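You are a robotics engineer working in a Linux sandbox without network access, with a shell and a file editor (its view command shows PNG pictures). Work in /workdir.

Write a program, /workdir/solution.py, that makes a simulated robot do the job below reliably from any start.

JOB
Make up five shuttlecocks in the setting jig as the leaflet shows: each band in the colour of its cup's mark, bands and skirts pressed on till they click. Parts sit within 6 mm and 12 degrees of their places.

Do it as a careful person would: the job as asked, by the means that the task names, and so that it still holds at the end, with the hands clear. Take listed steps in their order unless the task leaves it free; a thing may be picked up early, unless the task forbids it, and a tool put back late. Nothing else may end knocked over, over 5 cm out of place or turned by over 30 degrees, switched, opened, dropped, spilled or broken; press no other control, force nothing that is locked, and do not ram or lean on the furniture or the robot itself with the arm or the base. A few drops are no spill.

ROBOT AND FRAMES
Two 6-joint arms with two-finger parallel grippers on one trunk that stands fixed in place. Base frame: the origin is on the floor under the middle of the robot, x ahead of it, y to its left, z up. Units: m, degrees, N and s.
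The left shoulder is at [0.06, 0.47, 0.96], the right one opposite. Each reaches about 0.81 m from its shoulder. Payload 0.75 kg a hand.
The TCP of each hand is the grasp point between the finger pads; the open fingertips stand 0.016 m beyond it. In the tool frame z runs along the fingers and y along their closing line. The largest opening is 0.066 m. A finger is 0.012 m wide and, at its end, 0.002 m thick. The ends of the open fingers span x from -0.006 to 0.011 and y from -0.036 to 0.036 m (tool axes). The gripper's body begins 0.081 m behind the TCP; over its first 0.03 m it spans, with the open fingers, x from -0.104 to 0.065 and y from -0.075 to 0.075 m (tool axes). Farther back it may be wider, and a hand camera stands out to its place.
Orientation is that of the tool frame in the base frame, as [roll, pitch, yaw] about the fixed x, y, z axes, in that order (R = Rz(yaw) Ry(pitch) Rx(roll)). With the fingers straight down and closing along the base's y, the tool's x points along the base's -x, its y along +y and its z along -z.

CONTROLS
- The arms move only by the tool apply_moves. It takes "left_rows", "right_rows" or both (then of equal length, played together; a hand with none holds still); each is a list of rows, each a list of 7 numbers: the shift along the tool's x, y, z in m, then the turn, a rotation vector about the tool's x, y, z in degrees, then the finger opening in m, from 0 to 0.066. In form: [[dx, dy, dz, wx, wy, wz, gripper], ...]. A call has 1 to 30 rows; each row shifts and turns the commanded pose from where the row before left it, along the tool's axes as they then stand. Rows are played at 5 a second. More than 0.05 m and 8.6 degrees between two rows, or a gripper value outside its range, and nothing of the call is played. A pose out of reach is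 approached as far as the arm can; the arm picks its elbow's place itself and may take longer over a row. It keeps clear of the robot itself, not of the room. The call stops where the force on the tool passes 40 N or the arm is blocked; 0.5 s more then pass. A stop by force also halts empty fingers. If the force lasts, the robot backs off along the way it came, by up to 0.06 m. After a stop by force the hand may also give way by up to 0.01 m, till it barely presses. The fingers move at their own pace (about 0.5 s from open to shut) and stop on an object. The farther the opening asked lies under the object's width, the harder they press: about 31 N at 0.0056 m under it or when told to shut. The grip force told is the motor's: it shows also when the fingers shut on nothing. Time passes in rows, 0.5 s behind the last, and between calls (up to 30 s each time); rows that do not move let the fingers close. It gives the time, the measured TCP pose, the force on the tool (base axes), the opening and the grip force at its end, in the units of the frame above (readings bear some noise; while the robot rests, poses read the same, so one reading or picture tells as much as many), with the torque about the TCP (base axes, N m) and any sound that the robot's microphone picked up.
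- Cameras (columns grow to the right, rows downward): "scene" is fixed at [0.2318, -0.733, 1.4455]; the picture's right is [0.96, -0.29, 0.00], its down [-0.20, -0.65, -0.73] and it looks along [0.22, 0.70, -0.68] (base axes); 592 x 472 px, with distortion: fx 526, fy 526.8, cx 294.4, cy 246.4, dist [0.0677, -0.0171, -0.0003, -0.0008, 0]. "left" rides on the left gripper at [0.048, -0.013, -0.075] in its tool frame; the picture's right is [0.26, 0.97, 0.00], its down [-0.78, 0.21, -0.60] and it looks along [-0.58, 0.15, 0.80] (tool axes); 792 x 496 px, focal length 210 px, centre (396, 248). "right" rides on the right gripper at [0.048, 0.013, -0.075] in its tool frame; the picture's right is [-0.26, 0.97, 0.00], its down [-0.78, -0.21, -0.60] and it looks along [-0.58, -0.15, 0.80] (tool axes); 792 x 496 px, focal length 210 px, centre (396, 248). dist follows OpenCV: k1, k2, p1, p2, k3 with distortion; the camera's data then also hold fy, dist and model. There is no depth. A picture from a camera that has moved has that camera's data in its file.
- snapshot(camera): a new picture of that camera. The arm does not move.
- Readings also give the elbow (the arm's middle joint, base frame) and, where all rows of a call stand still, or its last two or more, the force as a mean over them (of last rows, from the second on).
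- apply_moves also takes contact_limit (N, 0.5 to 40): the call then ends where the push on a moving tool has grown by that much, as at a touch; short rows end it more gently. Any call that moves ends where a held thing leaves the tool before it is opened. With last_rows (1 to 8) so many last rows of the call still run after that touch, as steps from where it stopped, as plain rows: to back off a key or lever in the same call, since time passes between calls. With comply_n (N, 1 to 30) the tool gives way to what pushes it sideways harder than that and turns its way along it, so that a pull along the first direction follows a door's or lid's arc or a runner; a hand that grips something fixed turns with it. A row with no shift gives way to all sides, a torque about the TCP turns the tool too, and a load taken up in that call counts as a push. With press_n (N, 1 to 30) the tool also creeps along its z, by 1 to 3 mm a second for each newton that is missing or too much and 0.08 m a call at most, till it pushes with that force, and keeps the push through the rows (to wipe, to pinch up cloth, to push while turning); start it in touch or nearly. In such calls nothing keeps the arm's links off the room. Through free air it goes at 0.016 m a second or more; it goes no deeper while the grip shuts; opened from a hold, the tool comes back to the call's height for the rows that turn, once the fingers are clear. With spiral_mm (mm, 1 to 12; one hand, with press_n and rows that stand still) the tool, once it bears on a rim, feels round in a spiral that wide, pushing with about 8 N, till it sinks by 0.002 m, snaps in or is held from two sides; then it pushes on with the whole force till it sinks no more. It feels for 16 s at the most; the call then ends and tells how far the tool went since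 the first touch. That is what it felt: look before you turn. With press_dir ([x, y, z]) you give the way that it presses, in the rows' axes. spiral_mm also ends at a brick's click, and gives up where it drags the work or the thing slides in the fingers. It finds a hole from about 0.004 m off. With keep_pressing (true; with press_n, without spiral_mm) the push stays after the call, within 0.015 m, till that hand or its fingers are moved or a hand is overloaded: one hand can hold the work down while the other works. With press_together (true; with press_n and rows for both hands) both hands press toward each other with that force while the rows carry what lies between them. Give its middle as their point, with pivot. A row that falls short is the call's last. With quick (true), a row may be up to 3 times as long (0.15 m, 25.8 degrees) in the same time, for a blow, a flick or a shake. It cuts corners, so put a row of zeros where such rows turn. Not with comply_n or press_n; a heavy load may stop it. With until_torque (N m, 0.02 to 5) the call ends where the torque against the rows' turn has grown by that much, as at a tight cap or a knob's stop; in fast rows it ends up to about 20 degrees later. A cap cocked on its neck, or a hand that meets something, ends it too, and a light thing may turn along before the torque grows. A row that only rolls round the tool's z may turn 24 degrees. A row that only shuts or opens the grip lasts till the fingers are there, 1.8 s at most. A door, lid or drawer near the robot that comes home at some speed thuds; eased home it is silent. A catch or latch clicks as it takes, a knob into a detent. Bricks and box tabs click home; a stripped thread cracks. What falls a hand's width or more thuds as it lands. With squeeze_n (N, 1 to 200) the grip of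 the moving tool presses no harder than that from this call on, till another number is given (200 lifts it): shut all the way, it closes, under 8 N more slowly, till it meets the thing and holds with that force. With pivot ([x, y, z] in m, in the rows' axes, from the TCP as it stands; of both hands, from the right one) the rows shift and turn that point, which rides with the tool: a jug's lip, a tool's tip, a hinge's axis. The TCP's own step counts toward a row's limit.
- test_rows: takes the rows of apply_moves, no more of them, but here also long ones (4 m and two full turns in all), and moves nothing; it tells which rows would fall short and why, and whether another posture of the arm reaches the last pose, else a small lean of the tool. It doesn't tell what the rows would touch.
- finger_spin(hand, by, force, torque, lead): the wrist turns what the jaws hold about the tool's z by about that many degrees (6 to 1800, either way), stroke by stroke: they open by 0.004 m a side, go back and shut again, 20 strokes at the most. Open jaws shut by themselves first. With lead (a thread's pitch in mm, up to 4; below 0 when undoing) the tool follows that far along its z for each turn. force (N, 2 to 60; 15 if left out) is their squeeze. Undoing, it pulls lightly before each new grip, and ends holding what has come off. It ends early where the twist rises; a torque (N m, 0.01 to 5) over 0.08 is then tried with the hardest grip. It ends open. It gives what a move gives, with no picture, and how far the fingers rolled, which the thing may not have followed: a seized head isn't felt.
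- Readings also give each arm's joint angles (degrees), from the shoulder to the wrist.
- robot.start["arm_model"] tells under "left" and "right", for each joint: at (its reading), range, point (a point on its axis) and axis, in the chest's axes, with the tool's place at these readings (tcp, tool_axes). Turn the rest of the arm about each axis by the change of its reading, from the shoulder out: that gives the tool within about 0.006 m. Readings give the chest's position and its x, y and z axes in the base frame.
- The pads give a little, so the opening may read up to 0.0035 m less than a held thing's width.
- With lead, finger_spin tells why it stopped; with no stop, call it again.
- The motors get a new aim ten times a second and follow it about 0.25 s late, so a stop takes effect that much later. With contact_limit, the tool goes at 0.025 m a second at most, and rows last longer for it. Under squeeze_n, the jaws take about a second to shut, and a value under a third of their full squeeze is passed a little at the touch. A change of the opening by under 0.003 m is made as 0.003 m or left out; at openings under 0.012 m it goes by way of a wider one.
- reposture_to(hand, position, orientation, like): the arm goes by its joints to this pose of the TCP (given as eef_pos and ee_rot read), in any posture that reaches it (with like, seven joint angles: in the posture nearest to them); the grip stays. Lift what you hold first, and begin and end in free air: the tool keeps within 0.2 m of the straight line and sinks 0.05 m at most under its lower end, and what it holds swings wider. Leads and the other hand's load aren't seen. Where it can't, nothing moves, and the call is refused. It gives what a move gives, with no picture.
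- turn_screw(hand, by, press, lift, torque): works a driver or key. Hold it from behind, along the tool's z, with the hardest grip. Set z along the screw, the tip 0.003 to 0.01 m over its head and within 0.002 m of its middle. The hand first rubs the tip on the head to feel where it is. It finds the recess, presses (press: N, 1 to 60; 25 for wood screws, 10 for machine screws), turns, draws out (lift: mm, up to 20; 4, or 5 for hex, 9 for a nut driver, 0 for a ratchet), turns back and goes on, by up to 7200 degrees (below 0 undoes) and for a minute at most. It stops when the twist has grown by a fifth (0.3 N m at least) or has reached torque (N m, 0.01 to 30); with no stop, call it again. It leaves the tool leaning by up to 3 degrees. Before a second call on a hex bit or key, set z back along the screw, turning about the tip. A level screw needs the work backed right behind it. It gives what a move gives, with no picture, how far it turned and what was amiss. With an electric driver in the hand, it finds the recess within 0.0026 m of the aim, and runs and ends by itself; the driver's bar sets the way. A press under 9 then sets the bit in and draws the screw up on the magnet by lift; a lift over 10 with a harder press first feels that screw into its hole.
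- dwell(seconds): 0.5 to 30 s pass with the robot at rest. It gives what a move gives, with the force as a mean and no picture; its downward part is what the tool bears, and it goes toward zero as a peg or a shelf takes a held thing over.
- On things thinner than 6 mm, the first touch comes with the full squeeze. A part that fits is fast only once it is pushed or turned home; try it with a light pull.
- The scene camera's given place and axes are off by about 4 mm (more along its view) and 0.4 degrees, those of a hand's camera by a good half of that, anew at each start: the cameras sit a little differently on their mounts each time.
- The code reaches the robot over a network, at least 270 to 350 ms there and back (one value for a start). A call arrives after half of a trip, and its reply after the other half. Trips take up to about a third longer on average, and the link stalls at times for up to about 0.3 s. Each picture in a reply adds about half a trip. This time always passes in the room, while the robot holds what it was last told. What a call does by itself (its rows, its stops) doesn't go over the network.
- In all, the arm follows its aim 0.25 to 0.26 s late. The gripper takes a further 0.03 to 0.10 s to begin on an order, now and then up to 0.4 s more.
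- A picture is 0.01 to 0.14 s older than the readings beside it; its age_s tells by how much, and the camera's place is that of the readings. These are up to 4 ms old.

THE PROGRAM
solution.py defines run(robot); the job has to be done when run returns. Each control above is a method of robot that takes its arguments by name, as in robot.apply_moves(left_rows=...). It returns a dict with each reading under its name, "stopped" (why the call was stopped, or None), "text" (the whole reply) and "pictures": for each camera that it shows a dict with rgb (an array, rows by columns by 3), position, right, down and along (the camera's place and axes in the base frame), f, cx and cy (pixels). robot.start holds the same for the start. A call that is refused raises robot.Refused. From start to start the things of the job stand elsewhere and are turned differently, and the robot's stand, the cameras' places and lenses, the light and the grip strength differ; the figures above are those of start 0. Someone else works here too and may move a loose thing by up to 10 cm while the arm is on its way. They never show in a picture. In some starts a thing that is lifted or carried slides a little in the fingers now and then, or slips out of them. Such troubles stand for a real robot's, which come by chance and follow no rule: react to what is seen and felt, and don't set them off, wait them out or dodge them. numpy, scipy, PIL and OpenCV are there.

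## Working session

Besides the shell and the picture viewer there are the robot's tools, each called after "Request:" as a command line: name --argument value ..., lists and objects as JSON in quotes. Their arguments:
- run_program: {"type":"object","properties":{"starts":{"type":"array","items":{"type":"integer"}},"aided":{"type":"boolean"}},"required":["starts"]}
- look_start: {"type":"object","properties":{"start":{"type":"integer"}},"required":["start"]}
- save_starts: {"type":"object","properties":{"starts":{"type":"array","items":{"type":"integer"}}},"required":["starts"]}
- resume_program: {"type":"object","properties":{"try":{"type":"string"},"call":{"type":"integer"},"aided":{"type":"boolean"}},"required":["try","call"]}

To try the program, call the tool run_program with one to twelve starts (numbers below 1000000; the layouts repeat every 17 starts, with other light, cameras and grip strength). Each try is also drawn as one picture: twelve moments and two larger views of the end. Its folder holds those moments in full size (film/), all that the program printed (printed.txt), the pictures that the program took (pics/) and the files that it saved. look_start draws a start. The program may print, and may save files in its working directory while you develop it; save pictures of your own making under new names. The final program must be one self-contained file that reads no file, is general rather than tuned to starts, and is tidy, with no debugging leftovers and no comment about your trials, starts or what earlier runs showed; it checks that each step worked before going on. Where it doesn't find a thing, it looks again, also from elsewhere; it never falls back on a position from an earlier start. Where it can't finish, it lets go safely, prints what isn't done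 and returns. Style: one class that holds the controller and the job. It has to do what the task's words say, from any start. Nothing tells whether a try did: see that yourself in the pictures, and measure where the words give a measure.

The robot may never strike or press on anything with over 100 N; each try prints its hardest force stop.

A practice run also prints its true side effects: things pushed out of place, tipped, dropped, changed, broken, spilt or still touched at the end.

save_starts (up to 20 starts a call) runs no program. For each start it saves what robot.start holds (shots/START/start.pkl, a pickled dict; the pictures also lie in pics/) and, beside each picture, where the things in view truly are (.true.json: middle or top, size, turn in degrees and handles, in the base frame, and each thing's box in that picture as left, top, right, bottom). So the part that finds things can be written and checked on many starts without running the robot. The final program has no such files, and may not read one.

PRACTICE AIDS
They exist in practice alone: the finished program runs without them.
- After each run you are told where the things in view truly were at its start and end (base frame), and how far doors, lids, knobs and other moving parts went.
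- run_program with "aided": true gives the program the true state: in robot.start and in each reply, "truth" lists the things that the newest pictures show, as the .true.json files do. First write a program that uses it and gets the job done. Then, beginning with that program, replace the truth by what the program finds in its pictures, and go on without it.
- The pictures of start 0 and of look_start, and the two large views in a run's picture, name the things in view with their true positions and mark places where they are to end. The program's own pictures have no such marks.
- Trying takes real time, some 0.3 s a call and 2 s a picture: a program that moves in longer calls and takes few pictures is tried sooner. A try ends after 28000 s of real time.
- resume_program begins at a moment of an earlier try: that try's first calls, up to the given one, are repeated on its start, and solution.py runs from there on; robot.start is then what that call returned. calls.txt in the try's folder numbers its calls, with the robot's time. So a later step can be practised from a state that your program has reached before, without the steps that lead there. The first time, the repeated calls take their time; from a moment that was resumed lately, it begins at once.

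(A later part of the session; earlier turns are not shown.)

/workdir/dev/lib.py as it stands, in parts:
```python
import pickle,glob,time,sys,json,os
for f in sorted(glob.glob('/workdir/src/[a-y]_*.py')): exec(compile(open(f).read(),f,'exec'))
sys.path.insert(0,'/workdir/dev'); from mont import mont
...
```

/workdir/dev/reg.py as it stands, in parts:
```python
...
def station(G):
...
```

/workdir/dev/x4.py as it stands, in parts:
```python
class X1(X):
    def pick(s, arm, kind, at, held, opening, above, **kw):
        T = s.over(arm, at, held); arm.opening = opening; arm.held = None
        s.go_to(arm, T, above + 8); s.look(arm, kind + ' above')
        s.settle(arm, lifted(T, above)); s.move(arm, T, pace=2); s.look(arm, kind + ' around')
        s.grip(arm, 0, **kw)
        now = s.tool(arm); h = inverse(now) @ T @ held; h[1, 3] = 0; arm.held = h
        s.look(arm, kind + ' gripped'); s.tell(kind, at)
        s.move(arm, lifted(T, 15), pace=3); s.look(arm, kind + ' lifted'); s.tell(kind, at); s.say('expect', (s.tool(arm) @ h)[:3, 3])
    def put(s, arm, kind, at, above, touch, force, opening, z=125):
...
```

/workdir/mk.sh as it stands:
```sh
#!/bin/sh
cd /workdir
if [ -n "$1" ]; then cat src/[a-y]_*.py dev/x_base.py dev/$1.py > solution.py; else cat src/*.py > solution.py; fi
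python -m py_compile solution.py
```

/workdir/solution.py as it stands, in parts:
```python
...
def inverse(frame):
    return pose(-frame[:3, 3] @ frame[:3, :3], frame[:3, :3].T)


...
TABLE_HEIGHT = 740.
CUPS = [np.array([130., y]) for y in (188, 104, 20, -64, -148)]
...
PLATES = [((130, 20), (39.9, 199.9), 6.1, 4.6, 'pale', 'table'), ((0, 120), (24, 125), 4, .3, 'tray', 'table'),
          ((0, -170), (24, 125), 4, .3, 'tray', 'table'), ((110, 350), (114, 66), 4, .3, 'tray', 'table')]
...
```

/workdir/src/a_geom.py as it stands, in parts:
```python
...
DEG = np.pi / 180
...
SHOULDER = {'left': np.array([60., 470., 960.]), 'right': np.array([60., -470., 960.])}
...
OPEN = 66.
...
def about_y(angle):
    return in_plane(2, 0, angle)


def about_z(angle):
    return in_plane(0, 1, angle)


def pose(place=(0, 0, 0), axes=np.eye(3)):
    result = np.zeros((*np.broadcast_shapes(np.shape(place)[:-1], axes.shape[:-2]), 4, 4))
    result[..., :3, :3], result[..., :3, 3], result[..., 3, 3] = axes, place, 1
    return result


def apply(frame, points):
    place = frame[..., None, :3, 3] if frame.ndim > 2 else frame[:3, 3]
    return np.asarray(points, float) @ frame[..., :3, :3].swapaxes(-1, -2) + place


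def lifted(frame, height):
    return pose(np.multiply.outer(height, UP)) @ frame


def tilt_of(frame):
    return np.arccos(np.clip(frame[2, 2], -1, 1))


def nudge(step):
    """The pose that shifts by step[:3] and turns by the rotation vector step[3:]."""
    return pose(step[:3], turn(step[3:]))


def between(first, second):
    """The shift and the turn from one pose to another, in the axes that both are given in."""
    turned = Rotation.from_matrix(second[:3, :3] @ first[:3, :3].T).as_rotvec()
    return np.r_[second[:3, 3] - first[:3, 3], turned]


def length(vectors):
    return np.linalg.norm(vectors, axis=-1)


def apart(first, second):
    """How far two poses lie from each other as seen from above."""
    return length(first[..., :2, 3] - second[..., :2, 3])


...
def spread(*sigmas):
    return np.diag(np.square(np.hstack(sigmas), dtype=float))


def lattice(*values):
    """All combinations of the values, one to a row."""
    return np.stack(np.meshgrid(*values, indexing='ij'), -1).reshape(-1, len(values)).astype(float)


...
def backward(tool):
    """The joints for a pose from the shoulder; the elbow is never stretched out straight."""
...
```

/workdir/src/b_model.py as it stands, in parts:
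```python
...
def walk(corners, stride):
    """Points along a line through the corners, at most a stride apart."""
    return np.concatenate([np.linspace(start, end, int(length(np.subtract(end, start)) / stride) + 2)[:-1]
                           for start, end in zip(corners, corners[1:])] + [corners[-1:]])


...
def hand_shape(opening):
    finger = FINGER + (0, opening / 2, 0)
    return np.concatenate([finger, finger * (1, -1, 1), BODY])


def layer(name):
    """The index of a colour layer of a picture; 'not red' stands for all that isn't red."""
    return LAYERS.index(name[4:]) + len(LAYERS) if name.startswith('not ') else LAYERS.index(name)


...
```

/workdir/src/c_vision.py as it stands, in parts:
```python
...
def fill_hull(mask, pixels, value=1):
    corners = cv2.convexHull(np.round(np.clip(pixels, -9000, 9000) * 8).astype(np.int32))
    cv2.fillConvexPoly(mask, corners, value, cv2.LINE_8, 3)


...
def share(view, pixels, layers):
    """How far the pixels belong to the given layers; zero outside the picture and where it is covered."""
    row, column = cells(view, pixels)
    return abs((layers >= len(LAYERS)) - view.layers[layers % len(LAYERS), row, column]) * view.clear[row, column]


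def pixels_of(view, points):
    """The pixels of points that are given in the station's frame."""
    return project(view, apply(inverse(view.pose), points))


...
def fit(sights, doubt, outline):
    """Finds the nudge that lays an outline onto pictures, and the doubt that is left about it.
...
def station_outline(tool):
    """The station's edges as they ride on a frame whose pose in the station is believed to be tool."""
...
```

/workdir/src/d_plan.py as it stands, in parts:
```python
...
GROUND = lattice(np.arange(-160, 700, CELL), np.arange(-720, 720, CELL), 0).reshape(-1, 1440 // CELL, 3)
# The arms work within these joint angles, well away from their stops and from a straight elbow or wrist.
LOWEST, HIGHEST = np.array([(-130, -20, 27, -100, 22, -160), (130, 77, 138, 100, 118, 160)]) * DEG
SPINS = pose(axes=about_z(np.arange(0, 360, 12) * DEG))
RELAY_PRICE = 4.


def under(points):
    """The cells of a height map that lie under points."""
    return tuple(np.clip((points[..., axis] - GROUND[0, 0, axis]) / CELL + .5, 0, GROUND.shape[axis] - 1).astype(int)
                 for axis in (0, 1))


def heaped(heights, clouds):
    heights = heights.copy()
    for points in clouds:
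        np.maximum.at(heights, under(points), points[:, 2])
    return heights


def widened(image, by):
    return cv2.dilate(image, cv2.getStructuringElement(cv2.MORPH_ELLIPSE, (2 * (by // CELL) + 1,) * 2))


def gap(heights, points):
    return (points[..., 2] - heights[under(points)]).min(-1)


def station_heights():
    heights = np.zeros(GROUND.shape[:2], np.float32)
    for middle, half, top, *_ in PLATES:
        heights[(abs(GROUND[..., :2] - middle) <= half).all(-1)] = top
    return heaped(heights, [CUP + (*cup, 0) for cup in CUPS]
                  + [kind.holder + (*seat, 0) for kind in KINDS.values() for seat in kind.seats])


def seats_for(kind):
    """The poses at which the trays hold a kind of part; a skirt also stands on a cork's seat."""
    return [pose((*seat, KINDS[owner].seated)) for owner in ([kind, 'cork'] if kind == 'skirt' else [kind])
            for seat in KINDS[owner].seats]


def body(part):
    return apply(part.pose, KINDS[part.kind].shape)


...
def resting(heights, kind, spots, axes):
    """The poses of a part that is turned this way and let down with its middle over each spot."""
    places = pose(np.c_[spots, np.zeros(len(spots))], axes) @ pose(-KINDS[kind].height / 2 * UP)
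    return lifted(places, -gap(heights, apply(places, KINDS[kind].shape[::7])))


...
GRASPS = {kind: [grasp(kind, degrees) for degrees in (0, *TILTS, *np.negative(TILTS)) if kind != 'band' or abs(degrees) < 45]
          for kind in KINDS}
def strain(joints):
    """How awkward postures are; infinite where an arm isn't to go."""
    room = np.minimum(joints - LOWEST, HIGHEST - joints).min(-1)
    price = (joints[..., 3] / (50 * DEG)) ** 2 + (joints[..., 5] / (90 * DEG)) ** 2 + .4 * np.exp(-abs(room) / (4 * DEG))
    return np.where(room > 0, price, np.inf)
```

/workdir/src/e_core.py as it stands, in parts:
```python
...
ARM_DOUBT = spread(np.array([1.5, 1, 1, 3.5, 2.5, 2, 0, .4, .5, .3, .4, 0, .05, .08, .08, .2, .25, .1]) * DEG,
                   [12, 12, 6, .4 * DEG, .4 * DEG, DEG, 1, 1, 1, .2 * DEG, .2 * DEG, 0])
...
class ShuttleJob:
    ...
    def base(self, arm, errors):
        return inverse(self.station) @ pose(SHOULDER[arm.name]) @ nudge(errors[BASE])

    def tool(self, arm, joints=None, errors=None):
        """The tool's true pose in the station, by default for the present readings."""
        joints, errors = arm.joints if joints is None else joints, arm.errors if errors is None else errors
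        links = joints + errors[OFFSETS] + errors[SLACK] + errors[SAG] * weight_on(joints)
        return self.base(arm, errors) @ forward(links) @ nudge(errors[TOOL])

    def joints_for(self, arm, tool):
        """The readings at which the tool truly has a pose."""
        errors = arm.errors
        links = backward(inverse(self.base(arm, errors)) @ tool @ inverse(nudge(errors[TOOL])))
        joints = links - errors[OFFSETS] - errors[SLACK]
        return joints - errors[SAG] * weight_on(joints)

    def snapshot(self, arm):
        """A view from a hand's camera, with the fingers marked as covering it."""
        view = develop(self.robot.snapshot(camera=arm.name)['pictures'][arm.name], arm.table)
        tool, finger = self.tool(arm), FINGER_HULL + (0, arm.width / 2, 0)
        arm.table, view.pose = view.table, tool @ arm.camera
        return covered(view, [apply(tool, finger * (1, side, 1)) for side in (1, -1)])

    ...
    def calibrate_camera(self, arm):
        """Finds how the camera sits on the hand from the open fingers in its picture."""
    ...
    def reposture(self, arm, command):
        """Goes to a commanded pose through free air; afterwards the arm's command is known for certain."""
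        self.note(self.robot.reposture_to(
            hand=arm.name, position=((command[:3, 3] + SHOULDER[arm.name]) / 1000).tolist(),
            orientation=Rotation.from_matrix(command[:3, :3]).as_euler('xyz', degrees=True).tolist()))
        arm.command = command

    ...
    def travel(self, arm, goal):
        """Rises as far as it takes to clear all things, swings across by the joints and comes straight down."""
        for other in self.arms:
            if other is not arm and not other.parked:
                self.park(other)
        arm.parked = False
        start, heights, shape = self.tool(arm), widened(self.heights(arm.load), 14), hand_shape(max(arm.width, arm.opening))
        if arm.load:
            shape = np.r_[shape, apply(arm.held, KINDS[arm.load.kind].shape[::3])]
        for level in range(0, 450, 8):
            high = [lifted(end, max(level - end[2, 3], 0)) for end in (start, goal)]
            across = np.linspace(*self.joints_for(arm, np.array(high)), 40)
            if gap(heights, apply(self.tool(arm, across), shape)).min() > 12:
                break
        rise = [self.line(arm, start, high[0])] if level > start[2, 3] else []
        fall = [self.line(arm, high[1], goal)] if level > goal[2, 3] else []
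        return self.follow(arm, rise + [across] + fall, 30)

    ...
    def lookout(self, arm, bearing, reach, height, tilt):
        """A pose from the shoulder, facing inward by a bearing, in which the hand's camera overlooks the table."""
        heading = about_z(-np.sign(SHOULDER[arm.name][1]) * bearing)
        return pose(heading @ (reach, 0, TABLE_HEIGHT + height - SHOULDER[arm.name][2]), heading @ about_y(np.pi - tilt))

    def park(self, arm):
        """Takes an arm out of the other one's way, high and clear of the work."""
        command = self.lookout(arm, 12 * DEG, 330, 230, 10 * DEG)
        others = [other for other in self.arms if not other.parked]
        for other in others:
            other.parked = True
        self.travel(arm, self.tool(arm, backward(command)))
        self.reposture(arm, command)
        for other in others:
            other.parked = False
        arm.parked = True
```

```bash
cd /workdir/dev && python - <<'E'
s=open('lib.py').read()
s=s.replace("for f in sorted(glob.glob('/workdir/src/[a-y]_*.py')): exec(compile(open(f).read(),f,'exec'))","_src=''.join(open(f).read() for f in sorted(glob.glob('/workdir/src/[a-y]_*.py')));open('/tmp/all.py','w').write(_src);exec(compile(_src,'/tmp/all.py','exec'))")
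open('lib.py','w').write(s)
E
export OMP_NUM_THREADS=1; python p1.py 0 1 3 6 7 9 13 14 15
```

```text
0 23 3s Lcor0:0(-1,4)-1 Lban0:27(-1,-45)4 Lski0:0(1,4)-1 Lcon0:15(-5,5)1 Lcor1:8(6,23)1 Lcor2:15(1,3)1 Rcor3:8(-3,6)0 Rcor4:15(-1,0)0 Lban1:15(1,-95)3 Rban2:27(123,-1)6 Rban3:8(2,6)2 Rban4:0(-5,0)1 Lski1:8(4,-3)-1 Lski2:21(9,4)0 Lski~:0(0,-5)4 Rski3:15(-4,6)0 Lski~:0(1,-5)3 Rski4:8(-3,0)0 Rcon~:15(34,19)5 Lcon1:8(-14,-3)0 Rcon2:27(-10,-1)3 Rcon3:15(-7,6)1 Rcon4:0(-4,0)1
1 23 2s Lcor0:0(0,-3)-1 Rban~:8(0,22)6 Lban0:0(-17,-3)-0 Lski0:0(-3,-3)-1 Rcon0:48(94,-9)6 Lcor1:0(-3,2)1 Rcor2:8(3,0)0 Rcor3:0(0,5)-0 Rcor4:0(-1,-2)-0 Lban1:21(-6,-95)4 Rban2:8(24,0)2 Rban3:0(12,5)2 Rban4:0(-5,-2)1 Lski1:8(6,2)-1 Lski2:21(-4,-3)0 Lski~:0(0,1)3 Rski3:0(0,5)-0 Lski~:0(4,1)3 Rski4:0(0,-2)-0 Rcon1:27(4,6)2 Rcon2:8(5,0)1 Rcon3:8(4,5)1 Rcon4:0(-4,-2)1
3 25 5s Lcor0:0(-4,0)-1 Lban0:21(6,-1)3 Lski0:0(-3,0)-1 Lcon0:27(-2,-1)1 Lcor1:-15(-7,101)2 Lcor2:21(2,-3)1 Lcor~:0(-2,1)6 Rcor3:27(-7,-8)2 Lcor~:0(5,1)5 Rcor4:21(-6,0)1 Lban1:21(-7,-82)3 Rban~:15(-3,0)8 Lban2:21(17,-3)1 Rban3:27(-77,-8)5 Rban4:15(-7,0)2 Lski1:8(-3,4)-1 Lski2:21(0,-3)0 Lski~:0(-4,1)6 Rski3:33(-8,-10)2 Lski~:0(-2,1)5 Rski4:27(-6,0)2 Rcon~:8(-5,-4)7 Lcon1:27(-3,6)2 Rcon2:48(-86,-2)6 Rcon3:33(122,-9)6 FAIL cone4
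6 23 3s Lcor0:0(-4,4)-1 Rban~:8(8,22)6 Lban0:0(-17,4)-0 Lski0:0(0,4)-1 Rcon0:33(1,-9)3 Rcor1:15(3,1)0 Rcor2:0(0,-4)-0 Rcor3:0(-1,1)-0 Rcor4:0(-4,4)-0 Rban1:15(40,1)2 Rban2:0(-3,-4)2 Rban3:0(4,1)2 Rban4:0(0,4)1 Lski1:15(4,-1)-0 Lski2:33(-78,10)4 Lski~:0(4,1)3 Rski3:0(0,1)-0 Lski~:0(-1,1)3 Rski4:0(0,4)-0 Rcon1:15(14,1)1 Rcon2:0(0,-4)0 Rcon3:0(-1,1)1 Rcon4:0(4,4)1
7 26 3s Lcor0:0(-4,0)-1 Lban0:21(6,-1)3 Lski0:0(-3,0)-1 Lcon0:0(5,0)0 Lcor1:-15(-7,101)2 Lcor2:21(2,-3)1 Lcor~:0(-2,1)6 Rcor3:27(-7,-8)2 Lcor~:0(5,1)5 Rcor4:21(-6,0)1 Lban1:21(-7,-82)3 Rban~:15(-3,0)8 Lban2:21(17,-3)1 Rban3:27(-77,-8)5 Rban4:15(-7,0)2 Lski1:8(-3,4)-1 Lski2:21(0,-3)0 Lski~:0(-4,1)6 Rski3:33(-8,-10)2 Lski~:0(-2,1)5 Rski4:27(-6,0)2 Rcon~:15(-1,-2)6 Lcon1:21(-16,5)2 Rcon2:48(-70,-2)6 Rcon3:33(-17,-9)3 Rcon4:15(-5,0)1
9 23 3s Lcor0:0(0,-3)-1 Rban~:8(0,22)6 Lban0:0(-17,-3)-0 Lski0:0(-3,-3)-1 Lcon0:33(8,-42)3 Lcor1:0(-3,2)1 Rcor2:8(3,0)0 Rcor3:0(0,5)-0 Rcor4:0(-1,-2)-0 Lban1:21(-6,-95)4 Rban2:8(24,0)2 Rban3:0(0,5)2 Rban4:0(-5,-2)1 Lski1:8(6,2)-1 Lski2:21(-4,-3)0 Lski~:0(0,1)3 Rski3:0(0,5)-0 Lski~:0(4,1)3 Rski4:0(0,-2)-0 Rcon1:27(-59,6)3 Rcon2:8(0,0)1 Rcon3:0(0,5)1 Rcon4:15(-23,-2)5
13 26 3s Lcor0:0(-4,0)-1 Lban0:21(6,-1)3 Lski0:0(-3,0)-1 Lcon0:33(-4,-1)3 Lcor1:-15(-7,101)2 Lcor2:21(2,-3)1 Lcor~:0(-2,1)6 Rcor3:27(-7,-8)2 Lcor~:0(5,1)5 Rcor4:21(-6,17)1 Lban1:21(-7,-82)3 Rban~:15(-3,0)8 Lban2:21(17,-3)1 Rban3:27(-77,-8)5 Rban4:15(-7,0)2 Lski1:8(-3,4)-1 Lski2:21(0,-3)0 Lski~:0(-4,1)6 Rski3:33(-8,-10)2 Lski~:0(-2,1)5 Rski4:27(-6,0)2 Rcon~:15(-7,-2)6 Lcon1:21(-16,5)2 Rcon2:48(-48,-2)6 Rcon3:33(7,-9)3 Rcon4:15(-8,0)2
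14 23 3s Lcor0:0(0,-3)-1 Rban~:8(0,22)6 Lban0:0(-17,-3)-0 Lski0:0(-3,-3)-1 Lcon0:15(3,-4)1 Lcor1:0(-3,2)1 Rcor2:8(3,0)0 Rcor3:0(0,5)-0 Rcor4:0(-1,-2)-0 Lban1:21(-6,-95)4 Rban2:8(24,0)2 Rban3:0(0,5)2 Rban4:0(-5,-2)1 Lski1:8(6,2)-1 Lski2:21(-4,-3)0 Lski~:0(0,1)3 Rski3:0(0,5)-0 Lski~:0(4,1)3 Rski4:0(0,-2)-0 Rcon1:27(30,6)2 Rcon2:8(-3,0)0 Rcon3:0(0,5)1 Rcon4:0(5,-2)1
15 23 3s Lcor0:0(0,-3)-1 Rban~:8(0,22)6 Lban0:0(-17,-3)-0 Lski0:0(-3,-3)-1 Rcon0:48(-22,-9)4 Lcor1:0(-3,2)1 Rcor2:8(3,0)0 Rcor3:0(0,5)-0 Rcor4:0(-1,-2)-0 Lban1:21(-6,-95)4 Rban2:8(24,0)2 Rban3:0(0,5)2 Rban4:0(-5,-2)1 Lski1:8(6,2)-1 Lski2:21(-4,-3)0 Lski~:0(0,1)3 Rski3:0(0,5)-0 Lski~:0(4,1)3 Rski4:0(0,-2)-0 Rcon1:27(29,6)2 Rcon2:8(3,0)1 Rcon3:0(4,5)1 Rcon4:0(1,-2)1
```

```bash
cd /workdir && python - <<'E'
s=open('src/d_plan.py').read()
s=s.replace("(130, 77, 138,","(130, 79.5, 138,")
s=s.replace('''def body(part):''','''def in_jig(kind, cup):
    return pose((*CUPS[cup], KINDS[kind].fitted))


def body(part):''')
open('src/d_plan.py','w').write(s)
s=open('src/e_core.py').read()
s=s.replace('''        for other in self.arms:
            if other is not arm and not other.parked:
                self.park(other)
        arm.parked = False
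        start,''','''        start,''')
a=s.index('    def park(')
s=s[:a]+'''    def park(self, arm):
        """Takes an arm out of the other one's way, high and clear of the work."""
        command = self.lookout(arm, 12 * DEG, 330, 230, 10 * DEG)
        if not (self.travel(arm, self.tool(arm, backward(command))) or self.travel(arm, self.tool(arm, backward(command)))):
            raise RuntimeError(f'the {arm.name} arm is blocked')
        self.reposture(arm, command)
        arm.parked = True

    def use(self, arm):
        """Leaves the table to one arm."""
        for other in self.arms:
            if other is not arm and not other.parked:
                self.park(other)
        arm.parked = False
'''
open('src/e_core.py','w').write(s)
E
cat > src/g_route.py <<'E'

    # ------------------------------------------------------------ choosing the part, the arm and the grasp

    def loose(self, kind=None):
        return [part for part in self.parts if part.cup is None and kind in (None, part.kind)]

    def others(self, *parts):
        return [other for other in self.parts if not any(other is part for part in parts)]

    def heights(self, *without):
        """The height map of the station and all parts but the given ones."""
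        return heaped(self.ground, map(body, self.others(*without)))

    def prices(self, kind, place, maps, reserve=0.):
        """What it costs each arm to hold a part at a pose with each grasp, and the tool's best pose for that.

        reserve is the travel that the shoulder has to have left for pressing.
        """
        grasps = GRASPS[kind]
        tools = place @ SPINS @ inverse([grasp.held for grasp in grasps])[:, None]
        price = np.array([strain(self.joints_for(arm, tools) + (0, reserve, 0, 0, 0, 0))
                          + .1 * strain(self.joints_for(arm, lifted(tools, 70)) + (0, 0, 12 * DEG, 0, 0, 0))
                          for arm in self.arms])
        slant = abs(tools[..., 2, 1])
        price += np.where((slant < .35) & (tools[..., 2, 2] < -.3), (slant / .2) ** 2, np.inf)
        for number, grasp in enumerate(grasps):
            possible = np.isfinite(price[:, number]).any(0)
            points = apply(tools[number, possible], grasp.hand)
            below, wary = under(points), np.clip((6 - grasp.hand[:, 2]) / 30, 0, 1)
            for (margin, penalty), heights in zip(MARGINS, maps):
                tight = (points[..., 2] - margin * wary - heights[below]).min(1) < -1.5
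                price[:, number, possible] += np.where(tight, penalty, 0)
            price[:, number] += grasp.price
        return price.min(2), tools[np.arange(len(grasps)), price.argmin(2)]

    def free_places(self, kind, lying):
        """Where a part may be put down for a while: upright, and on request also on its side."""
        spots = np.r_[lattice(57, np.arange(-400, 260, 25)), lattice((140, 220), (-240, -310, -380))]
        spots = spots[widened(self.heights(), 28)[under(spots)] == 0]
        places = seats_for(kind) if kind in ('cork', 'skirt') else list(pose(np.c_[spots, 0 * spots[:, 0]]))
        for heading in np.arange(0, 360, 45) * DEG if lying else []:
            places += [place for place in resting(0 * self.ground, kind, spots[::3], about_z(heading) @ about_y(90 * DEG))
                       if gap(self.ground, apply(place, KINDS[kind].shape)) > -1]
        others = widened(heaped(0 * self.ground - 9, map(body, self.parts)), 6)
        return [place for place in places if gap(others, apply(place, KINDS[kind].shape)) > 0]

    def route(self, parts, cup=None):
        """The first leg of the cheapest way to bring one of the parts into a cup or, with no cup, out of the way.

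        The way may lead over free places, at which the part changes hands or is taken with another grasp.
        """
        kind = parts[0].kind
        picks = [self.prices(kind, part.pose, with_margins(self.heights(part))) for part in parts]
        goal = in_jig(kind, cup or 0)
        if cup is None:
            maps, usable = with_margins(heaped(self.heights(), FULL_JIG)), False
        else:
            maps = with_margins(self.heights(*[part for part in self.parts if part.cup == cup]))
            usable = gap(widened(heaped(0 * self.ground, map(body, self.loose())), 4), apply(goal, KINDS[kind].shape)) > 0
        for effort, enough in enumerate((RELAY_PRICE, np.inf, np.inf)):
            places = self.free_places(kind, lying=effort > 1) if effort else []
            puts = [self.prices(kind, goal, maps, 3 * DEG)] + [self.prices(kind, place, maps) for place in places]
            price = np.array([put[0] for put in puts])
            price[0] += [0 if grasp.fits and usable else np.inf for grasp in GRASPS[kind]]
            ahead = np.array([0] + [600 / apart(place, in_jig(kind, 2)) if cup is None and apart(place, parts[0].pose) > 90
                                    else np.inf for place in places])
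            for _ in range(4):
                holding = (price + ahead[:, None, None]).min(0)
                ahead = np.minimum(ahead, (price + holding).min((1, 2)) + RELAY_PRICE)
            total = np.array([pick[0] + price + ahead[:, None, None] - part.pose[1, 3] / 400 for part, pick in zip(parts, picks)])
            total[[tilt_of(part.pose) > 20 * DEG for part in parts], 0] = np.inf
            if total.min() < enough:
                which, stop, side, hold = np.unravel_index(total.argmin(), total.shape)
                grasp = GRASPS[kind][hold]
                return SimpleNamespace(part=parts[which], arm=self.arms[side], grasp=grasp, tool=picks[which][1][side, hold],
                                       place=puts[stop][1][side, hold] @ grasp.held, cup=None if stop else cup)
        return None
E
cat >> src/d_plan.py <<'E'


FULL_JIG = [apply(in_jig(kind, cup), KINDS[kind].shape) for kind, cup in STEPS]
E
python - <<'E'
s=open('/workdir/src/d_plan.py').read()
s=s.replace('''RELAY_PRICE = 4.
''','''# Prices weigh one way of doing a thing against another: one more putting down, and coming within a margin of a thing.
RELAY_PRICE = 4.
MARGINS = ((2, np.inf), (6, 3), (12, 1))
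''').replace('''def gap(''','''def with_margins(heights):
    return [widened(heights, margin) for margin, _ in MARGINS]


def gap(''')
open('/workdir/src/d_plan.py','w').write(s)
E
cat > src/f_find.py <<'E'

    # ------------------------------------------------------------ finding the station and the parts

    def find_station(self):
        """Slides a plan of the station over what all three cameras see of the table."""
        self.station = pose((0, 0, TABLE_HEIGHT))
        cell, layers = 4, np.array([layer(name) for name in ('table', 'tray', 'pale')])
        ground = np.moveaxis(np.mgrid[-100:1000:cell, -700:800:cell, 5:6], 0, -1)[:, :, 0]
        seen = 0
        for view, blur in [(self.scene(), 1)] + [(self.snapshot(arm), 4) for arm in self.arms]:
            seen = seen + cv2.GaussianBlur(share(view, pixels_of(view, ground)[:, :, None], layers).astype(np.float32), (0, 0), blur)
        corner, best = np.array([-200, -360]), -np.inf
        for yaw in np.arange(-20, 21) * DEG:
            plan = np.zeros((150, 220, 3), np.float32)
            for margin in (16, 0):
                for centre, half, _, _, colour, _ in PLATES:
                    outline = centre + np.array([(1, 1), (1, -1), (-1, -1), (-1, 1)]) * np.add(half, margin)
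                    value = (1, -1, -1) if margin else (-1, 1, 0) if colour == 'tray' else (-1, 0, 1)
                    fill_hull(plan, ((outline @ about_z(yaw)[:2, :2].T - corner) / cell)[:, ::-1], value)
            _, score, _, (column, row) = cv2.minMaxLoc(cv2.matchTemplate(seen, plan, cv2.TM_CCORR))
            if score > best:
                best, found = score, pose((*(ground[row, column, :2] - corner), TABLE_HEIGHT), about_z(yaw))
        self.station = found

    def find_bearings(self):
        """Finds the cameras on the hands, the station on the table, and the hands over the station."""
        for bearing, reach, height in ((48, 350, 210), (38, 380, 260), (58, 360, 290)):
            for arm in self.arms:
                self.reposture(arm, self.lookout(arm, bearing * DEG, reach, height, 25 * DEG))
                arm.errors, arm.doubt = 0 * arm.errors, ARM_DOUBT
            if all([self.calibrate_camera(arm) for arm in self.arms]):
                self.find_station()
                views = [self.look(arm) for arm in self.arms]
                if all(view.placed for view in views):
                    return views
        raise RuntimeError('the jig and its trays were not found')

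    def overview(self):
        """The scene camera's view with both arms out of the way, in a list that is empty if it shows too little."""
        for arm in self.arms:
            if not arm.parked:
                self.park(arm)
        view = self.scene()
        match = fit([(view, np.eye(4))], spread(4, 4, 7, [.5 * DEG] * 3), station_outline(view.pose))
        view.pose = view.pose @ inverse(nudge(match.step))
        arms = cv2.morphologyEx(np.uint8((view.light < .7) & (view.layers[layer('table')] + view.layers[layer('tray')] < .3)), cv2.MORPH_OPEN, np.ones((27, 27), np.uint8))
        view.clear = view.clear & ~arms
        return [view] if match.hits >= 40 and match.quality > .2 else []

    def look_at(self, spot, height):
        """A view of a spot on the table from the nearer hand, which stands that high."""
        arm = min(self.arms, key=lambda arm: length(self.base(arm, arm.errors)[:2, 3] - spot))
        x, y, _ = apply(self.station, (*spot, 0)) - SHOULDER[arm.name]
        tilt = np.clip((np.hypot(x, y) - 380) / 14, 0, 25) * DEG
        reach = np.clip(np.hypot(x, y) + 65 - (height + 60) * np.tan(tilt + 18 * DEG), 300, 570)
        command = self.lookout(arm, -np.sign(SHOULDER[arm.name][1]) * np.arctan2(y, x), reach, height, tilt)
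        self.use(arm)
        arm.opening = OPEN
        goal = self.tool(arm, backward(command))
        self.travel(arm, lifted(goal, max(0, 25 - gap(widened(self.heights(), 20), apply(goal, hand_shape(OPEN))))))
        return self.look(arm)

    def find_surroundings(self, views):
        """Adds the leaflet to the height map, and whatever covers the table to both sides of the station."""
        guesses = lattice(np.arange(170, 480, 10), np.arange(-260, 300, 14), np.arange(-36, 37, 4) * DEG)
        places = pose(guesses * (1, 1, 0), about_z(guesses[:, 2]))
        rim = walk(np.array([(74, -210, 128), LEAFLET[0], LEAFLET[1], (74, 210, 128)]), 30)
        inner, outer = rim * (1, .95, 1) + (5, 0, 9), rim * (1, 1.05, 1) - (10, 0, 0) * (rim[:, 2:] == 0)
        score = sum(((1 - share(view, pixels_of(view, apply(places, inner)), layer('table')))
                     * share(view, pixels_of(view, apply(places, inner)), layer('pale'))
                     * share(view, pixels_of(view, apply(places, outer)), layer('table'))).sum(1) for view in views)
        self.leaflet = places[score.argmax()]
        x, y, _ = np.moveaxis(apply(inverse(self.leaflet), GROUND), -1, 0)
        tent = np.clip(1.74 * (x + 8), 0, 262) * (abs(y) < 222) * (x < 220)
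        bare = np.max([share(view, pixels_of(view, GROUND), layer('table')) for view in views], 0) > .3
        beside = (widened(np.uint8(bare), 8) == 0) & (abs(GROUND[..., 1]) > 480) & (GROUND[..., 0] > -60)
        self.ground = np.maximum(station_heights(), np.maximum(tent, beside * np.where(GROUND[..., 0] > 320, 262, 80))).astype(np.float32)
E
cat > dev/x_base.py <<'E'


import pickle, time, traceback
np.set_printoptions(suppress=True, linewidth=250, precision=1)
class Spy:
    def __init__(s, robot):
        s.r = robot; s.start = robot.start; s.Refused = robot.Refused; s.n = 0; s.truth = robot.start.get('truth'); s.pic = None
    def __getattr__(s, k):
        f = getattr(s.r, k)
        def g(**kw):
            s.n += 1
            r = f(**kw)
            if r.get('truth'): s.truth = r['truth']
            if k == 'snapshot': s.pic = {a: b for a, b in r['pictures'][kw['camera']].items() if a != 'rgb'}
            return r
        return g
def brief(T): return '%s/%.0f' % (T[:3, 3], tilt_of(T) / DEG)
class X(ShuttleJob):
    def __init__(s, robot):
        s.log = []; s.txt = open('log.txt', 'w'); s.tag = ''; s.t0 = time.time()
        super().__init__(Spy(robot))
    def say(s, *a):
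        print('[%d]' % s.robot.n, *a, file=s.txt, flush=True)
    def note(s, reply):
        s.reply = reply
        ex = [l[:200] for l in reply['text'].split('\n') if l and not l.startswith(('left_', 'right_', 'clock', 'chest', 'left joints allow', 'right joints allow', 'stops so far'))]
        if s.robot.n and (ex or reply['stopped']): s.say('TEXT', reply['stopped'] and 'STOP', ex)
        return super().note(reply)
    def force(s, arm): return np.array(s.reply[arm.name + '_wrist_force']) @ about_z(arm.joints[0])
    def follow(s, arm, legs, pace):
        r = super().follow(arm, legs, pace); Z = about_z(arm.joints[0])
        s.say('go', arm.name[0], 'at', s.tool(arm)[:3, 3], 'err', between(s.tool(arm, legs[-1][-1]), s.tool(arm))[:3] @ Z, 'top %.0f' % s.tool(arm, np.concatenate(legs))[:, 2, 3].max(), 'w %.1f' % arm.width)
        return r
    def grip(s, arm, opening, **kw):
        r = super().grip(arm, opening, **kw)
        s.say('grip', arm.name[0], '%.0f' % opening, 'w %.1f' % arm.width, s.reply[arm.name + '_grasp_force'], 'at', s.tool(arm)[:3, 3])
        return r
    def scene(s):
        v = super().scene(); s.log.append(dict(kind='scene', n=s.robot.n, pic=s.robot.pic, pose=v.pose, truth=s.robot.truth, tag=s.tag)); return v
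    def look(s, arm):
        T0 = s.tool(arm)
        v = super().look(arm); m = v.match; e = between(T0, s.tool(arm)); Z = about_z(arm.joints[0]); v.n = s.robot.n
        s.say('look', arm.name[0], s.tag, 'innov', e[:3] @ Z, e[3:] @ Z / DEG, m.hits, '%.2f' % m.quality)
        s.log.append(dict(kind='look', hand=arm.name, tag=s.tag, n=s.robot.n, pic=s.robot.pic, q=arm.joints, pose=v.pose, camera=arm.camera, T0=T0, hits=m.hits, quality=m.quality, width=arm.width, truth=s.robot.truth, station=s.station, errors=arm.errors, table=v.table,
                          held=arm.held if arm.load else None, load=arm.load and dict(vars(arm.load)), parts=[dict(vars(p)) for p in s.parts], leaflet=s.leaflet))
        return v
    def push_step(s, arm, goal, push=0.):
        r = super().push_step(arm, goal, push); Z = about_z(arm.joints[0])
        s.say('push', '%.0f' % push, 'z %.1f' % s.tool(arm)[2, 3], 'err', between(goal, s.tool(arm))[:3] @ Z, 'Fz %.0f' % s.force(arm)[2], 'w %.1f' % arm.width)
        return r
    def main(s):
        try: s.go()
        except Exception: traceback.print_exc(); s.say(traceback.format_exc())
        pickle.dump(s.log, open('log.pkl', 'wb')); print('calls', s.robot.n, 'clock', s.reply['clock'], 'cpu %.0f real %.0f' % (time.process_time(), time.time() - s.t0))
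E
cat > dev/x5.py <<'E'
class X1(X):
    def go(s):
        s.tag = 'first'; views = s.find_bearings(); s.say('station', s.station[:3, 3]); s.tag = 'survey'
        views += s.overview(); s.find_surroundings(views); s.say('leaflet', s.leaflet[:2, 3], np.arctan2(s.leaflet[1, 0], s.leaflet[0, 0]) / DEG)
        for *spot, h in ((120, 370, 190), (150, 170, 240), (0, 185, 130), (0, 75, 130), (0, -105, 120), (0, -230, 120), (170, -70, 240), (230, -330, 240), (20, -380, 200)):
            views.append(s.look_at(spot, h))
        s.find_surroundings(views); s.say('leaflet', s.leaflet[:2, 3], np.arctan2(s.leaflet[1, 0], s.leaflet[0, 0]) / DEG)
        cv2.imwrite('ground.png', np.uint8(np.sqrt(s.ground) * 15)[::-1, ::-1])
def run(robot): X1(robot).main()
E
./mk.sh x5
```

```text
(no output)
```

Request:
run_program --starts '[0,2,7,8,13,15]' --aided true

```text
start 0: the program ran to its end; ended at 73 s after 34 calls; force stops 0; side effects: none; picture: runs/014_start0/film.png
truly, at the start (base frame, m): blank cork middle [0.385, 0.216, 0.757], turned -90.0 degrees; setting cone middle [0.596, -0.178, 0.775], turned 155.0 degrees; blank cork middle [0.385, 0.168, 0.757], turned -90.0 degrees; setting cone middle [0.568, -0.29, 0.775], turned -10.0 degrees; blank cork middle [0.385, 0.12, 0.757], turned -90.0 degrees; setting cone middle [0.45, -0.42, 0.775], turned -102.0 degrees; blank cork middle [0.385, 0.072, 0.757], turned -90.0 degrees; setting cone middle [0.446, -0.029, 0.775], turned -48.0 degrees; blank cork middle [0.385, 0.024, 0.757], turned -90.0 degrees; setting cone middle [0.497, -0.321, 0.775], turned -50.0 degrees; green speed band middle [0.385, -0.17, 0.759], turned 90.0 degrees; glued skirt middle [0.478, 0.265, 0.76], turned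 47.0 degrees; blue speed band middle [0.385, -0.074, 0.759], turned 90.0 degrees; glued skirt middle [0.54, 0.308, 0.781], turned 90.0 degrees; red speed band middle [0.385, -0.266, 0.759], turned 90.0 degrees; glued skirt middle [0.405, 0.392, 0.781], turned 90.0 degrees
truly, at the end (base frame, m): blank cork middle [0.385, 0.216, 0.757], turned -90.0 degrees; setting cone middle [0.596, -0.178, 0.775], turned 155.0 degrees; blank cork middle [0.385, 0.168, 0.757], turned -90.0 degrees; setting cone middle [0.568, -0.29, 0.775], turned -10.0 degrees; blank cork middle [0.385, 0.12, 0.757], turned -90.0 degrees; setting cone middle [0.45, -0.42, 0.775], turned -102.0 degrees; blank cork middle [0.385, 0.072, 0.757], turned -90.0 degrees; setting cone middle [0.446, -0.029, 0.775], turned -48.0 degrees; blank cork middle [0.385, 0.024, 0.757], turned -90.0 degrees; setting cone middle [0.497, -0.321, 0.775], turned -50.0 degrees; green speed band middle [0.385, -0.17, 0.759], turned 90.0 degrees; glued skirt middle [0.478, 0.265, 0.76], turned 47.0 degrees; blue speed band middle [0.385, -0.074, 0.759], turned 90.0 degrees; glued skirt middle [0.54, 0.308, 0.781], turned 90.0 degrees; red speed band middle [0.385, -0.266, 0.759], turned 90.0 degrees; glued skirt middle [0.405, 0.392, 0.781], turned 90.0 degrees
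calls 34 clock 72.3 cpu 4 real 58

start 2: the program ran to its end; ended at 71 s after 34 calls; force stops 0; side effects: none; picture: runs/014_start2/film.png
truly, at the start (base frame, m): blank cork middle [0.335, 0.166, 0.757], turned -90.0 degrees; setting cone middle [0.383, -0.417, 0.775], turned 113.0 degrees; blank cork middle [0.335, 0.118, 0.757], turned -90.0 degrees; setting cone middle [0.559, -0.187, 0.775], turned -83.0 degrees; blank cork middle [0.335, 0.07, 0.757], turned -90.0 degrees; setting cone middle [0.315, -0.397, 0.775], turned -109.0 degrees; blank cork middle [0.335, 0.022, 0.757], turned -90.0 degrees; setting cone middle [0.449, -0.419, 0.775], turned 56.0 degrees; blank cork middle [0.335, -0.026, 0.757], turned -90.0 degrees; setting cone middle [0.64, -0.32, 0.775], turned 18.0 degrees; green speed band middle [0.335, -0.22, 0.759], turned 90.0 degrees; glued skirt middle [0.4, 0.258, 0.781], turned 90.0 degrees; blue speed band middle [0.335, -0.124, 0.759], turned 90.0 degrees; glued skirt middle [0.49, 0.258, 0.781], turned 90.0 degrees; red speed band middle [0.335, -0.316, 0.759], turned 90.0 degrees; glued skirt middle [0.355, 0.342, 0.781], turned 90.0 degrees
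truly, at the end (base frame, m): blank cork middle [0.335, 0.166, 0.757], turned -90.0 degrees; setting cone middle [0.383, -0.417, 0.775], turned 113.0 degrees; blank cork middle [0.335, 0.118, 0.757], turned -90.0 degrees; setting cone middle [0.559, -0.187, 0.775], turned -83.0 degrees; blank cork middle [0.335, 0.07, 0.757], turned -90.0 degrees; setting cone middle [0.315, -0.397, 0.775], turned -109.0 degrees; blank cork middle [0.335, 0.022, 0.757], turned -90.0 degrees; setting cone middle [0.449, -0.419, 0.775], turned 56.0 degrees; blank cork middle [0.335, -0.026, 0.757], turned -90.0 degrees; setting cone middle [0.64, -0.32, 0.775], turned 18.0 degrees; green speed band middle [0.335, -0.22, 0.759], turned 90.0 degrees; glued skirt middle [0.4, 0.258, 0.781], turned 90.0 degrees; blue speed band middle [0.335, -0.124, 0.759], turned 90.0 degrees; glued skirt middle [0.49, 0.258, 0.781], turned 90.0 degrees; red speed band middle [0.335, -0.316, 0.759], turned 90.0 degrees; glued skirt middle [0.355, 0.342, 0.781], turned 90.0 degrees
calls 34 clock 70.4 cpu 4 real 57

start 7: the program ran to its end; ended at 73 s after 34 calls; force stops 0; side effects: none; picture: runs/014_start7/film.png
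truly, at the start (base frame, m): blank cork middle [0.435, 0.266, 0.757], turned -90.0 degrees; setting cone middle [0.376, 0.033, 0.775], turned -13.0 degrees; blank cork middle [0.435, 0.218, 0.757], turned -90.0 degrees; setting cone middle [0.598, -0.274, 0.775], turned -154.0 degrees; blank cork middle [0.435, 0.17, 0.757], turned -90.0 degrees; setting cone middle [0.695, -0.171, 0.775], turned -97.0 degrees; blank cork middle [0.435, 0.122, 0.757], turned -90.0 degrees; setting cone middle [0.606, -0.173, 0.775], turned -11.0 degrees; blank cork middle [0.435, 0.074, 0.759], turned -177.0 degrees; setting cone middle [0.51, -0.152, 0.775], turned 100.0 degrees; green speed band middle [0.435, -0.12, 0.759], turned 90.0 degrees; glued skirt middle [0.5, 0.358, 0.781], turned 90.0 degrees; blue speed band middle [0.435, -0.024, 0.759], turned 90.0 degrees; glued skirt middle [0.59, 0.358, 0.781], turned 90.0 degrees; red speed band middle [0.435, -0.216, 0.759], turned 90.0 degrees; glued skirt middle [0.455, 0.442, 0.781], turned 90.0 degrees
truly, at the end (base frame, m): blank cork middle [0.435, 0.266, 0.757], turned -90.0 degrees; setting cone middle [0.376, 0.033, 0.775], turned -13.0 degrees; blank cork middle [0.435, 0.218, 0.757], turned -90.0 degrees; setting cone middle [0.598, -0.274, 0.775], turned -154.0 degrees; blank cork middle [0.435, 0.17, 0.757], turned -90.0 degrees; setting cone middle [0.695, -0.171, 0.775], turned -97.0 degrees; blank cork middle [0.435, 0.122, 0.757], turned -90.0 degrees; setting cone middle [0.606, -0.173, 0.775], turned -11.0 degrees; blank cork middle [0.435, 0.074, 0.759], turned -177.0 degrees; setting cone middle [0.51, -0.152, 0.775], turned 100.0 degrees; green speed band middle [0.435, -0.12, 0.759], turned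 90.0 degrees; glued skirt middle [0.5, 0.358, 0.781], turned 90.0 degrees; blue speed band middle [0.435, -0.024, 0.759], turned 90.0 degrees; glued skirt middle [0.59, 0.358, 0.781], turned 90.0 degrees; red speed band middle [0.435, -0.216, 0.759], turned 90.0 degrees; glued skirt middle [0.455, 0.442, 0.781], turned 90.0 degrees
calls 34 clock 72.6 cpu 4 real 57

start 8: the program ran to its end; ended at 73 s after 34 calls; force stops 0; side effects: none; picture: runs/014_start8/film.png
truly, at the start (base frame, m): blank cork middle [0.335, 0.166, 0.757], turned -90.0 degrees; setting cone middle [0.418, -0.378, 0.775], turned -89.0 degrees; blank cork middle [0.335, 0.118, 0.757], turned -90.0 degrees; setting cone middle [0.295, -0.371, 0.775], turned -168.0 degrees; blank cork middle [0.336, 0.071, 0.758], turned -104.0 degrees; setting cone middle [0.276, -0.292, 0.775], turned -120.0 degrees; blank cork middle [0.335, 0.022, 0.757], turned -90.0 degrees; setting cone middle [0.495, -0.304, 0.775], turned 169.0 degrees; blank cork middle [0.335, -0.026, 0.757], turned -90.0 degrees; setting cone middle [0.717, -0.416, 0.775], turned 83.0 degrees; green speed band middle [0.335, -0.22, 0.759], turned 90.0 degrees; glued skirt middle [0.4, 0.258, 0.781], turned 90.0 degrees; blue speed band middle [0.335, -0.124, 0.759], turned 90.0 degrees; glued skirt middle [0.49, 0.258, 0.781], turned 90.0 degrees; red speed band middle [0.335, -0.316, 0.759], turned 90.0 degrees; glued skirt middle [0.355, 0.342, 0.781], turned 90.0 degrees
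truly, at the end (base frame, m): blank cork middle [0.335, 0.166, 0.757], turned -90.0 degrees; setting cone middle [0.418, -0.378, 0.775], turned -89.0 degrees; blank cork middle [0.335, 0.118, 0.757], turned -90.0 degrees; setting cone middle [0.295, -0.371, 0.775], turned -168.0 degrees; blank cork middle [0.336, 0.071, 0.758], turned -104.0 degrees; setting cone middle [0.276, -0.292, 0.775], turned -120.0 degrees; blank cork middle [0.335, 0.022, 0.757], turned -90.0 degrees; setting cone middle [0.495, -0.304, 0.775], turned 169.0 degrees; blank cork middle [0.335, -0.026, 0.757], turned -90.0 degrees; setting cone middle [0.717, -0.416, 0.775], turned 83.0 degrees; green speed band middle [0.335, -0.22, 0.759], turned 90.0 degrees; glued skirt middle [0.4, 0.258, 0.781], turned 90.0 degrees; blue speed band middle [0.335, -0.124, 0.759], turned 90.0 degrees; glued skirt middle [0.49, 0.258, 0.781], turned 90.0 degrees; red speed band middle [0.335, -0.316, 0.759], turned 90.0 degrees; glued skirt middle [0.355, 0.342, 0.781], turned 90.0 degrees
calls 34 clock 71.7 cpu 4 real 57

start 13: the program ran to its end; ended at 73 s after 34 calls; force stops 0; side effects: none; picture: runs/014_start13/film.png
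truly, at the start (base frame, m): blank cork middle [0.434, 0.279, 0.763], turned 32.0 degrees; setting cone middle [0.675, -0.302, 0.775], turned 64.0 degrees; blank cork middle [0.435, 0.218, 0.757], turned -90.0 degrees; setting cone middle [0.68, -0.107, 0.775], turned -76.0 degrees; blank cork middle [0.435, 0.17, 0.757], turned -90.0 degrees; setting cone middle [0.563, -0.18, 0.775], turned -37.0 degrees; blank cork middle [0.435, 0.122, 0.757], turned -90.0 degrees; setting cone middle [0.505, -0.069, 0.775], turned -140.0 degrees; blank cork middle [0.435, 0.074, 0.757], turned -90.0 degrees; setting cone middle [0.553, -0.309, 0.775], turned -8.0 degrees; green speed band middle [0.435, -0.12, 0.759], turned 90.0 degrees; glued skirt middle [0.5, 0.358, 0.781], turned 90.0 degrees; blue speed band middle [0.435, -0.024, 0.759], turned 90.0 degrees; glued skirt middle [0.59, 0.358, 0.781], turned 90.0 degrees; red speed band middle [0.435, -0.216, 0.759], turned 90.0 degrees; glued skirt middle [0.455, 0.442, 0.781], turned 90.0 degrees
truly, at the end (base frame, m): blank cork middle [0.434, 0.279, 0.763], turned 32.0 degrees; setting cone middle [0.675, -0.302, 0.775], turned 64.0 degrees; blank cork middle [0.435, 0.218, 0.757], turned -90.0 degrees; setting cone middle [0.68, -0.107, 0.775], turned -76.0 degrees; blank cork middle [0.435, 0.17, 0.757], turned -90.0 degrees; setting cone middle [0.563, -0.18, 0.775], turned -37.0 degrees; blank cork middle [0.435, 0.122, 0.757], turned -90.0 degrees; setting cone middle [0.505, -0.069, 0.775], turned -140.0 degrees; blank cork middle [0.435, 0.074, 0.757], turned -90.0 degrees; setting cone middle [0.553, -0.309, 0.775], turned -8.0 degrees; green speed band middle [0.435, -0.12, 0.759], turned 90.0 degrees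; glued skirt middle [0.5, 0.358, 0.781], turned 90.0 degrees; blue speed band middle [0.435, -0.024, 0.759], turned 90.0 degrees; glued skirt middle [0.59, 0.358, 0.781], turned 90.0 degrees; red speed band middle [0.435, -0.216, 0.759], turned 90.0 degrees; glued skirt middle [0.455, 0.442, 0.781], turned 90.0 degrees
calls 34 clock 72.1 cpu 4 real 55

start 15: the program ran to its end; ended at 71 s after 34 calls; force stops 0; side effects: none; picture: runs/014_start15/film.png
truly, at the start (base frame, m): blank cork middle [0.335, 0.166, 0.757], turned -90.0 degrees; setting cone middle [0.279, -0.283, 0.775], turned 59.0 degrees; blank cork middle [0.335, 0.118, 0.757], turned -90.0 degrees; setting cone middle [0.754, -0.259, 0.775], turned -165.0 degrees; blank cork middle [0.335, 0.07, 0.757], turned -90.0 degrees; setting cone middle [0.312, -0.463, 0.775], turned 156.0 degrees; blank cork middle [0.335, 0.022, 0.757], turned -90.0 degrees; setting cone middle [0.565, -0.213, 0.775], turned 53.0 degrees; blank cork middle [0.335, -0.026, 0.757], turned -90.0 degrees; setting cone middle [0.406, -0.296, 0.775], turned 21.0 degrees; green speed band middle [0.335, -0.22, 0.759], turned 90.0 degrees; glued skirt middle [0.4, 0.258, 0.781], turned 90.0 degrees; blue speed band middle [0.335, -0.124, 0.759], turned 90.0 degrees; glued skirt middle [0.49, 0.258, 0.781], turned 90.0 degrees; red speed band middle [0.335, -0.316, 0.759], turned 90.0 degrees; glued skirt middle [0.355, 0.342, 0.781], turned 90.0 degrees
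truly, at the end (base frame, m): blank cork middle [0.335, 0.166, 0.757], turned -90.0 degrees; setting cone middle [0.279, -0.283, 0.775], turned 59.0 degrees; blank cork middle [0.335, 0.118, 0.757], turned -90.0 degrees; setting cone middle [0.754, -0.259, 0.775], turned -165.0 degrees; blank cork middle [0.335, 0.07, 0.757], turned -90.0 degrees; setting cone middle [0.312, -0.463, 0.775], turned 156.0 degrees; blank cork middle [0.335, 0.022, 0.757], turned -90.0 degrees; setting cone middle [0.565, -0.213, 0.775], turned 53.0 degrees; blank cork middle [0.335, -0.026, 0.757], turned -90.0 degrees; setting cone middle [0.406, -0.296, 0.775], turned 21.0 degrees; green speed band middle [0.335, -0.22, 0.759], turned 90.0 degrees; glued skirt middle [0.4, 0.258, 0.781], turned 90.0 degrees; blue speed band middle [0.335, -0.124, 0.759], turned 90.0 degrees; glued skirt middle [0.49, 0.258, 0.781], turned 90.0 degrees; red speed band middle [0.335, -0.316, 0.759], turned 90.0 degrees; glued skirt middle [0.355, 0.342, 0.781], turned 90.0 degrees
calls 34 clock 70.0 cpu 4 real 56
```

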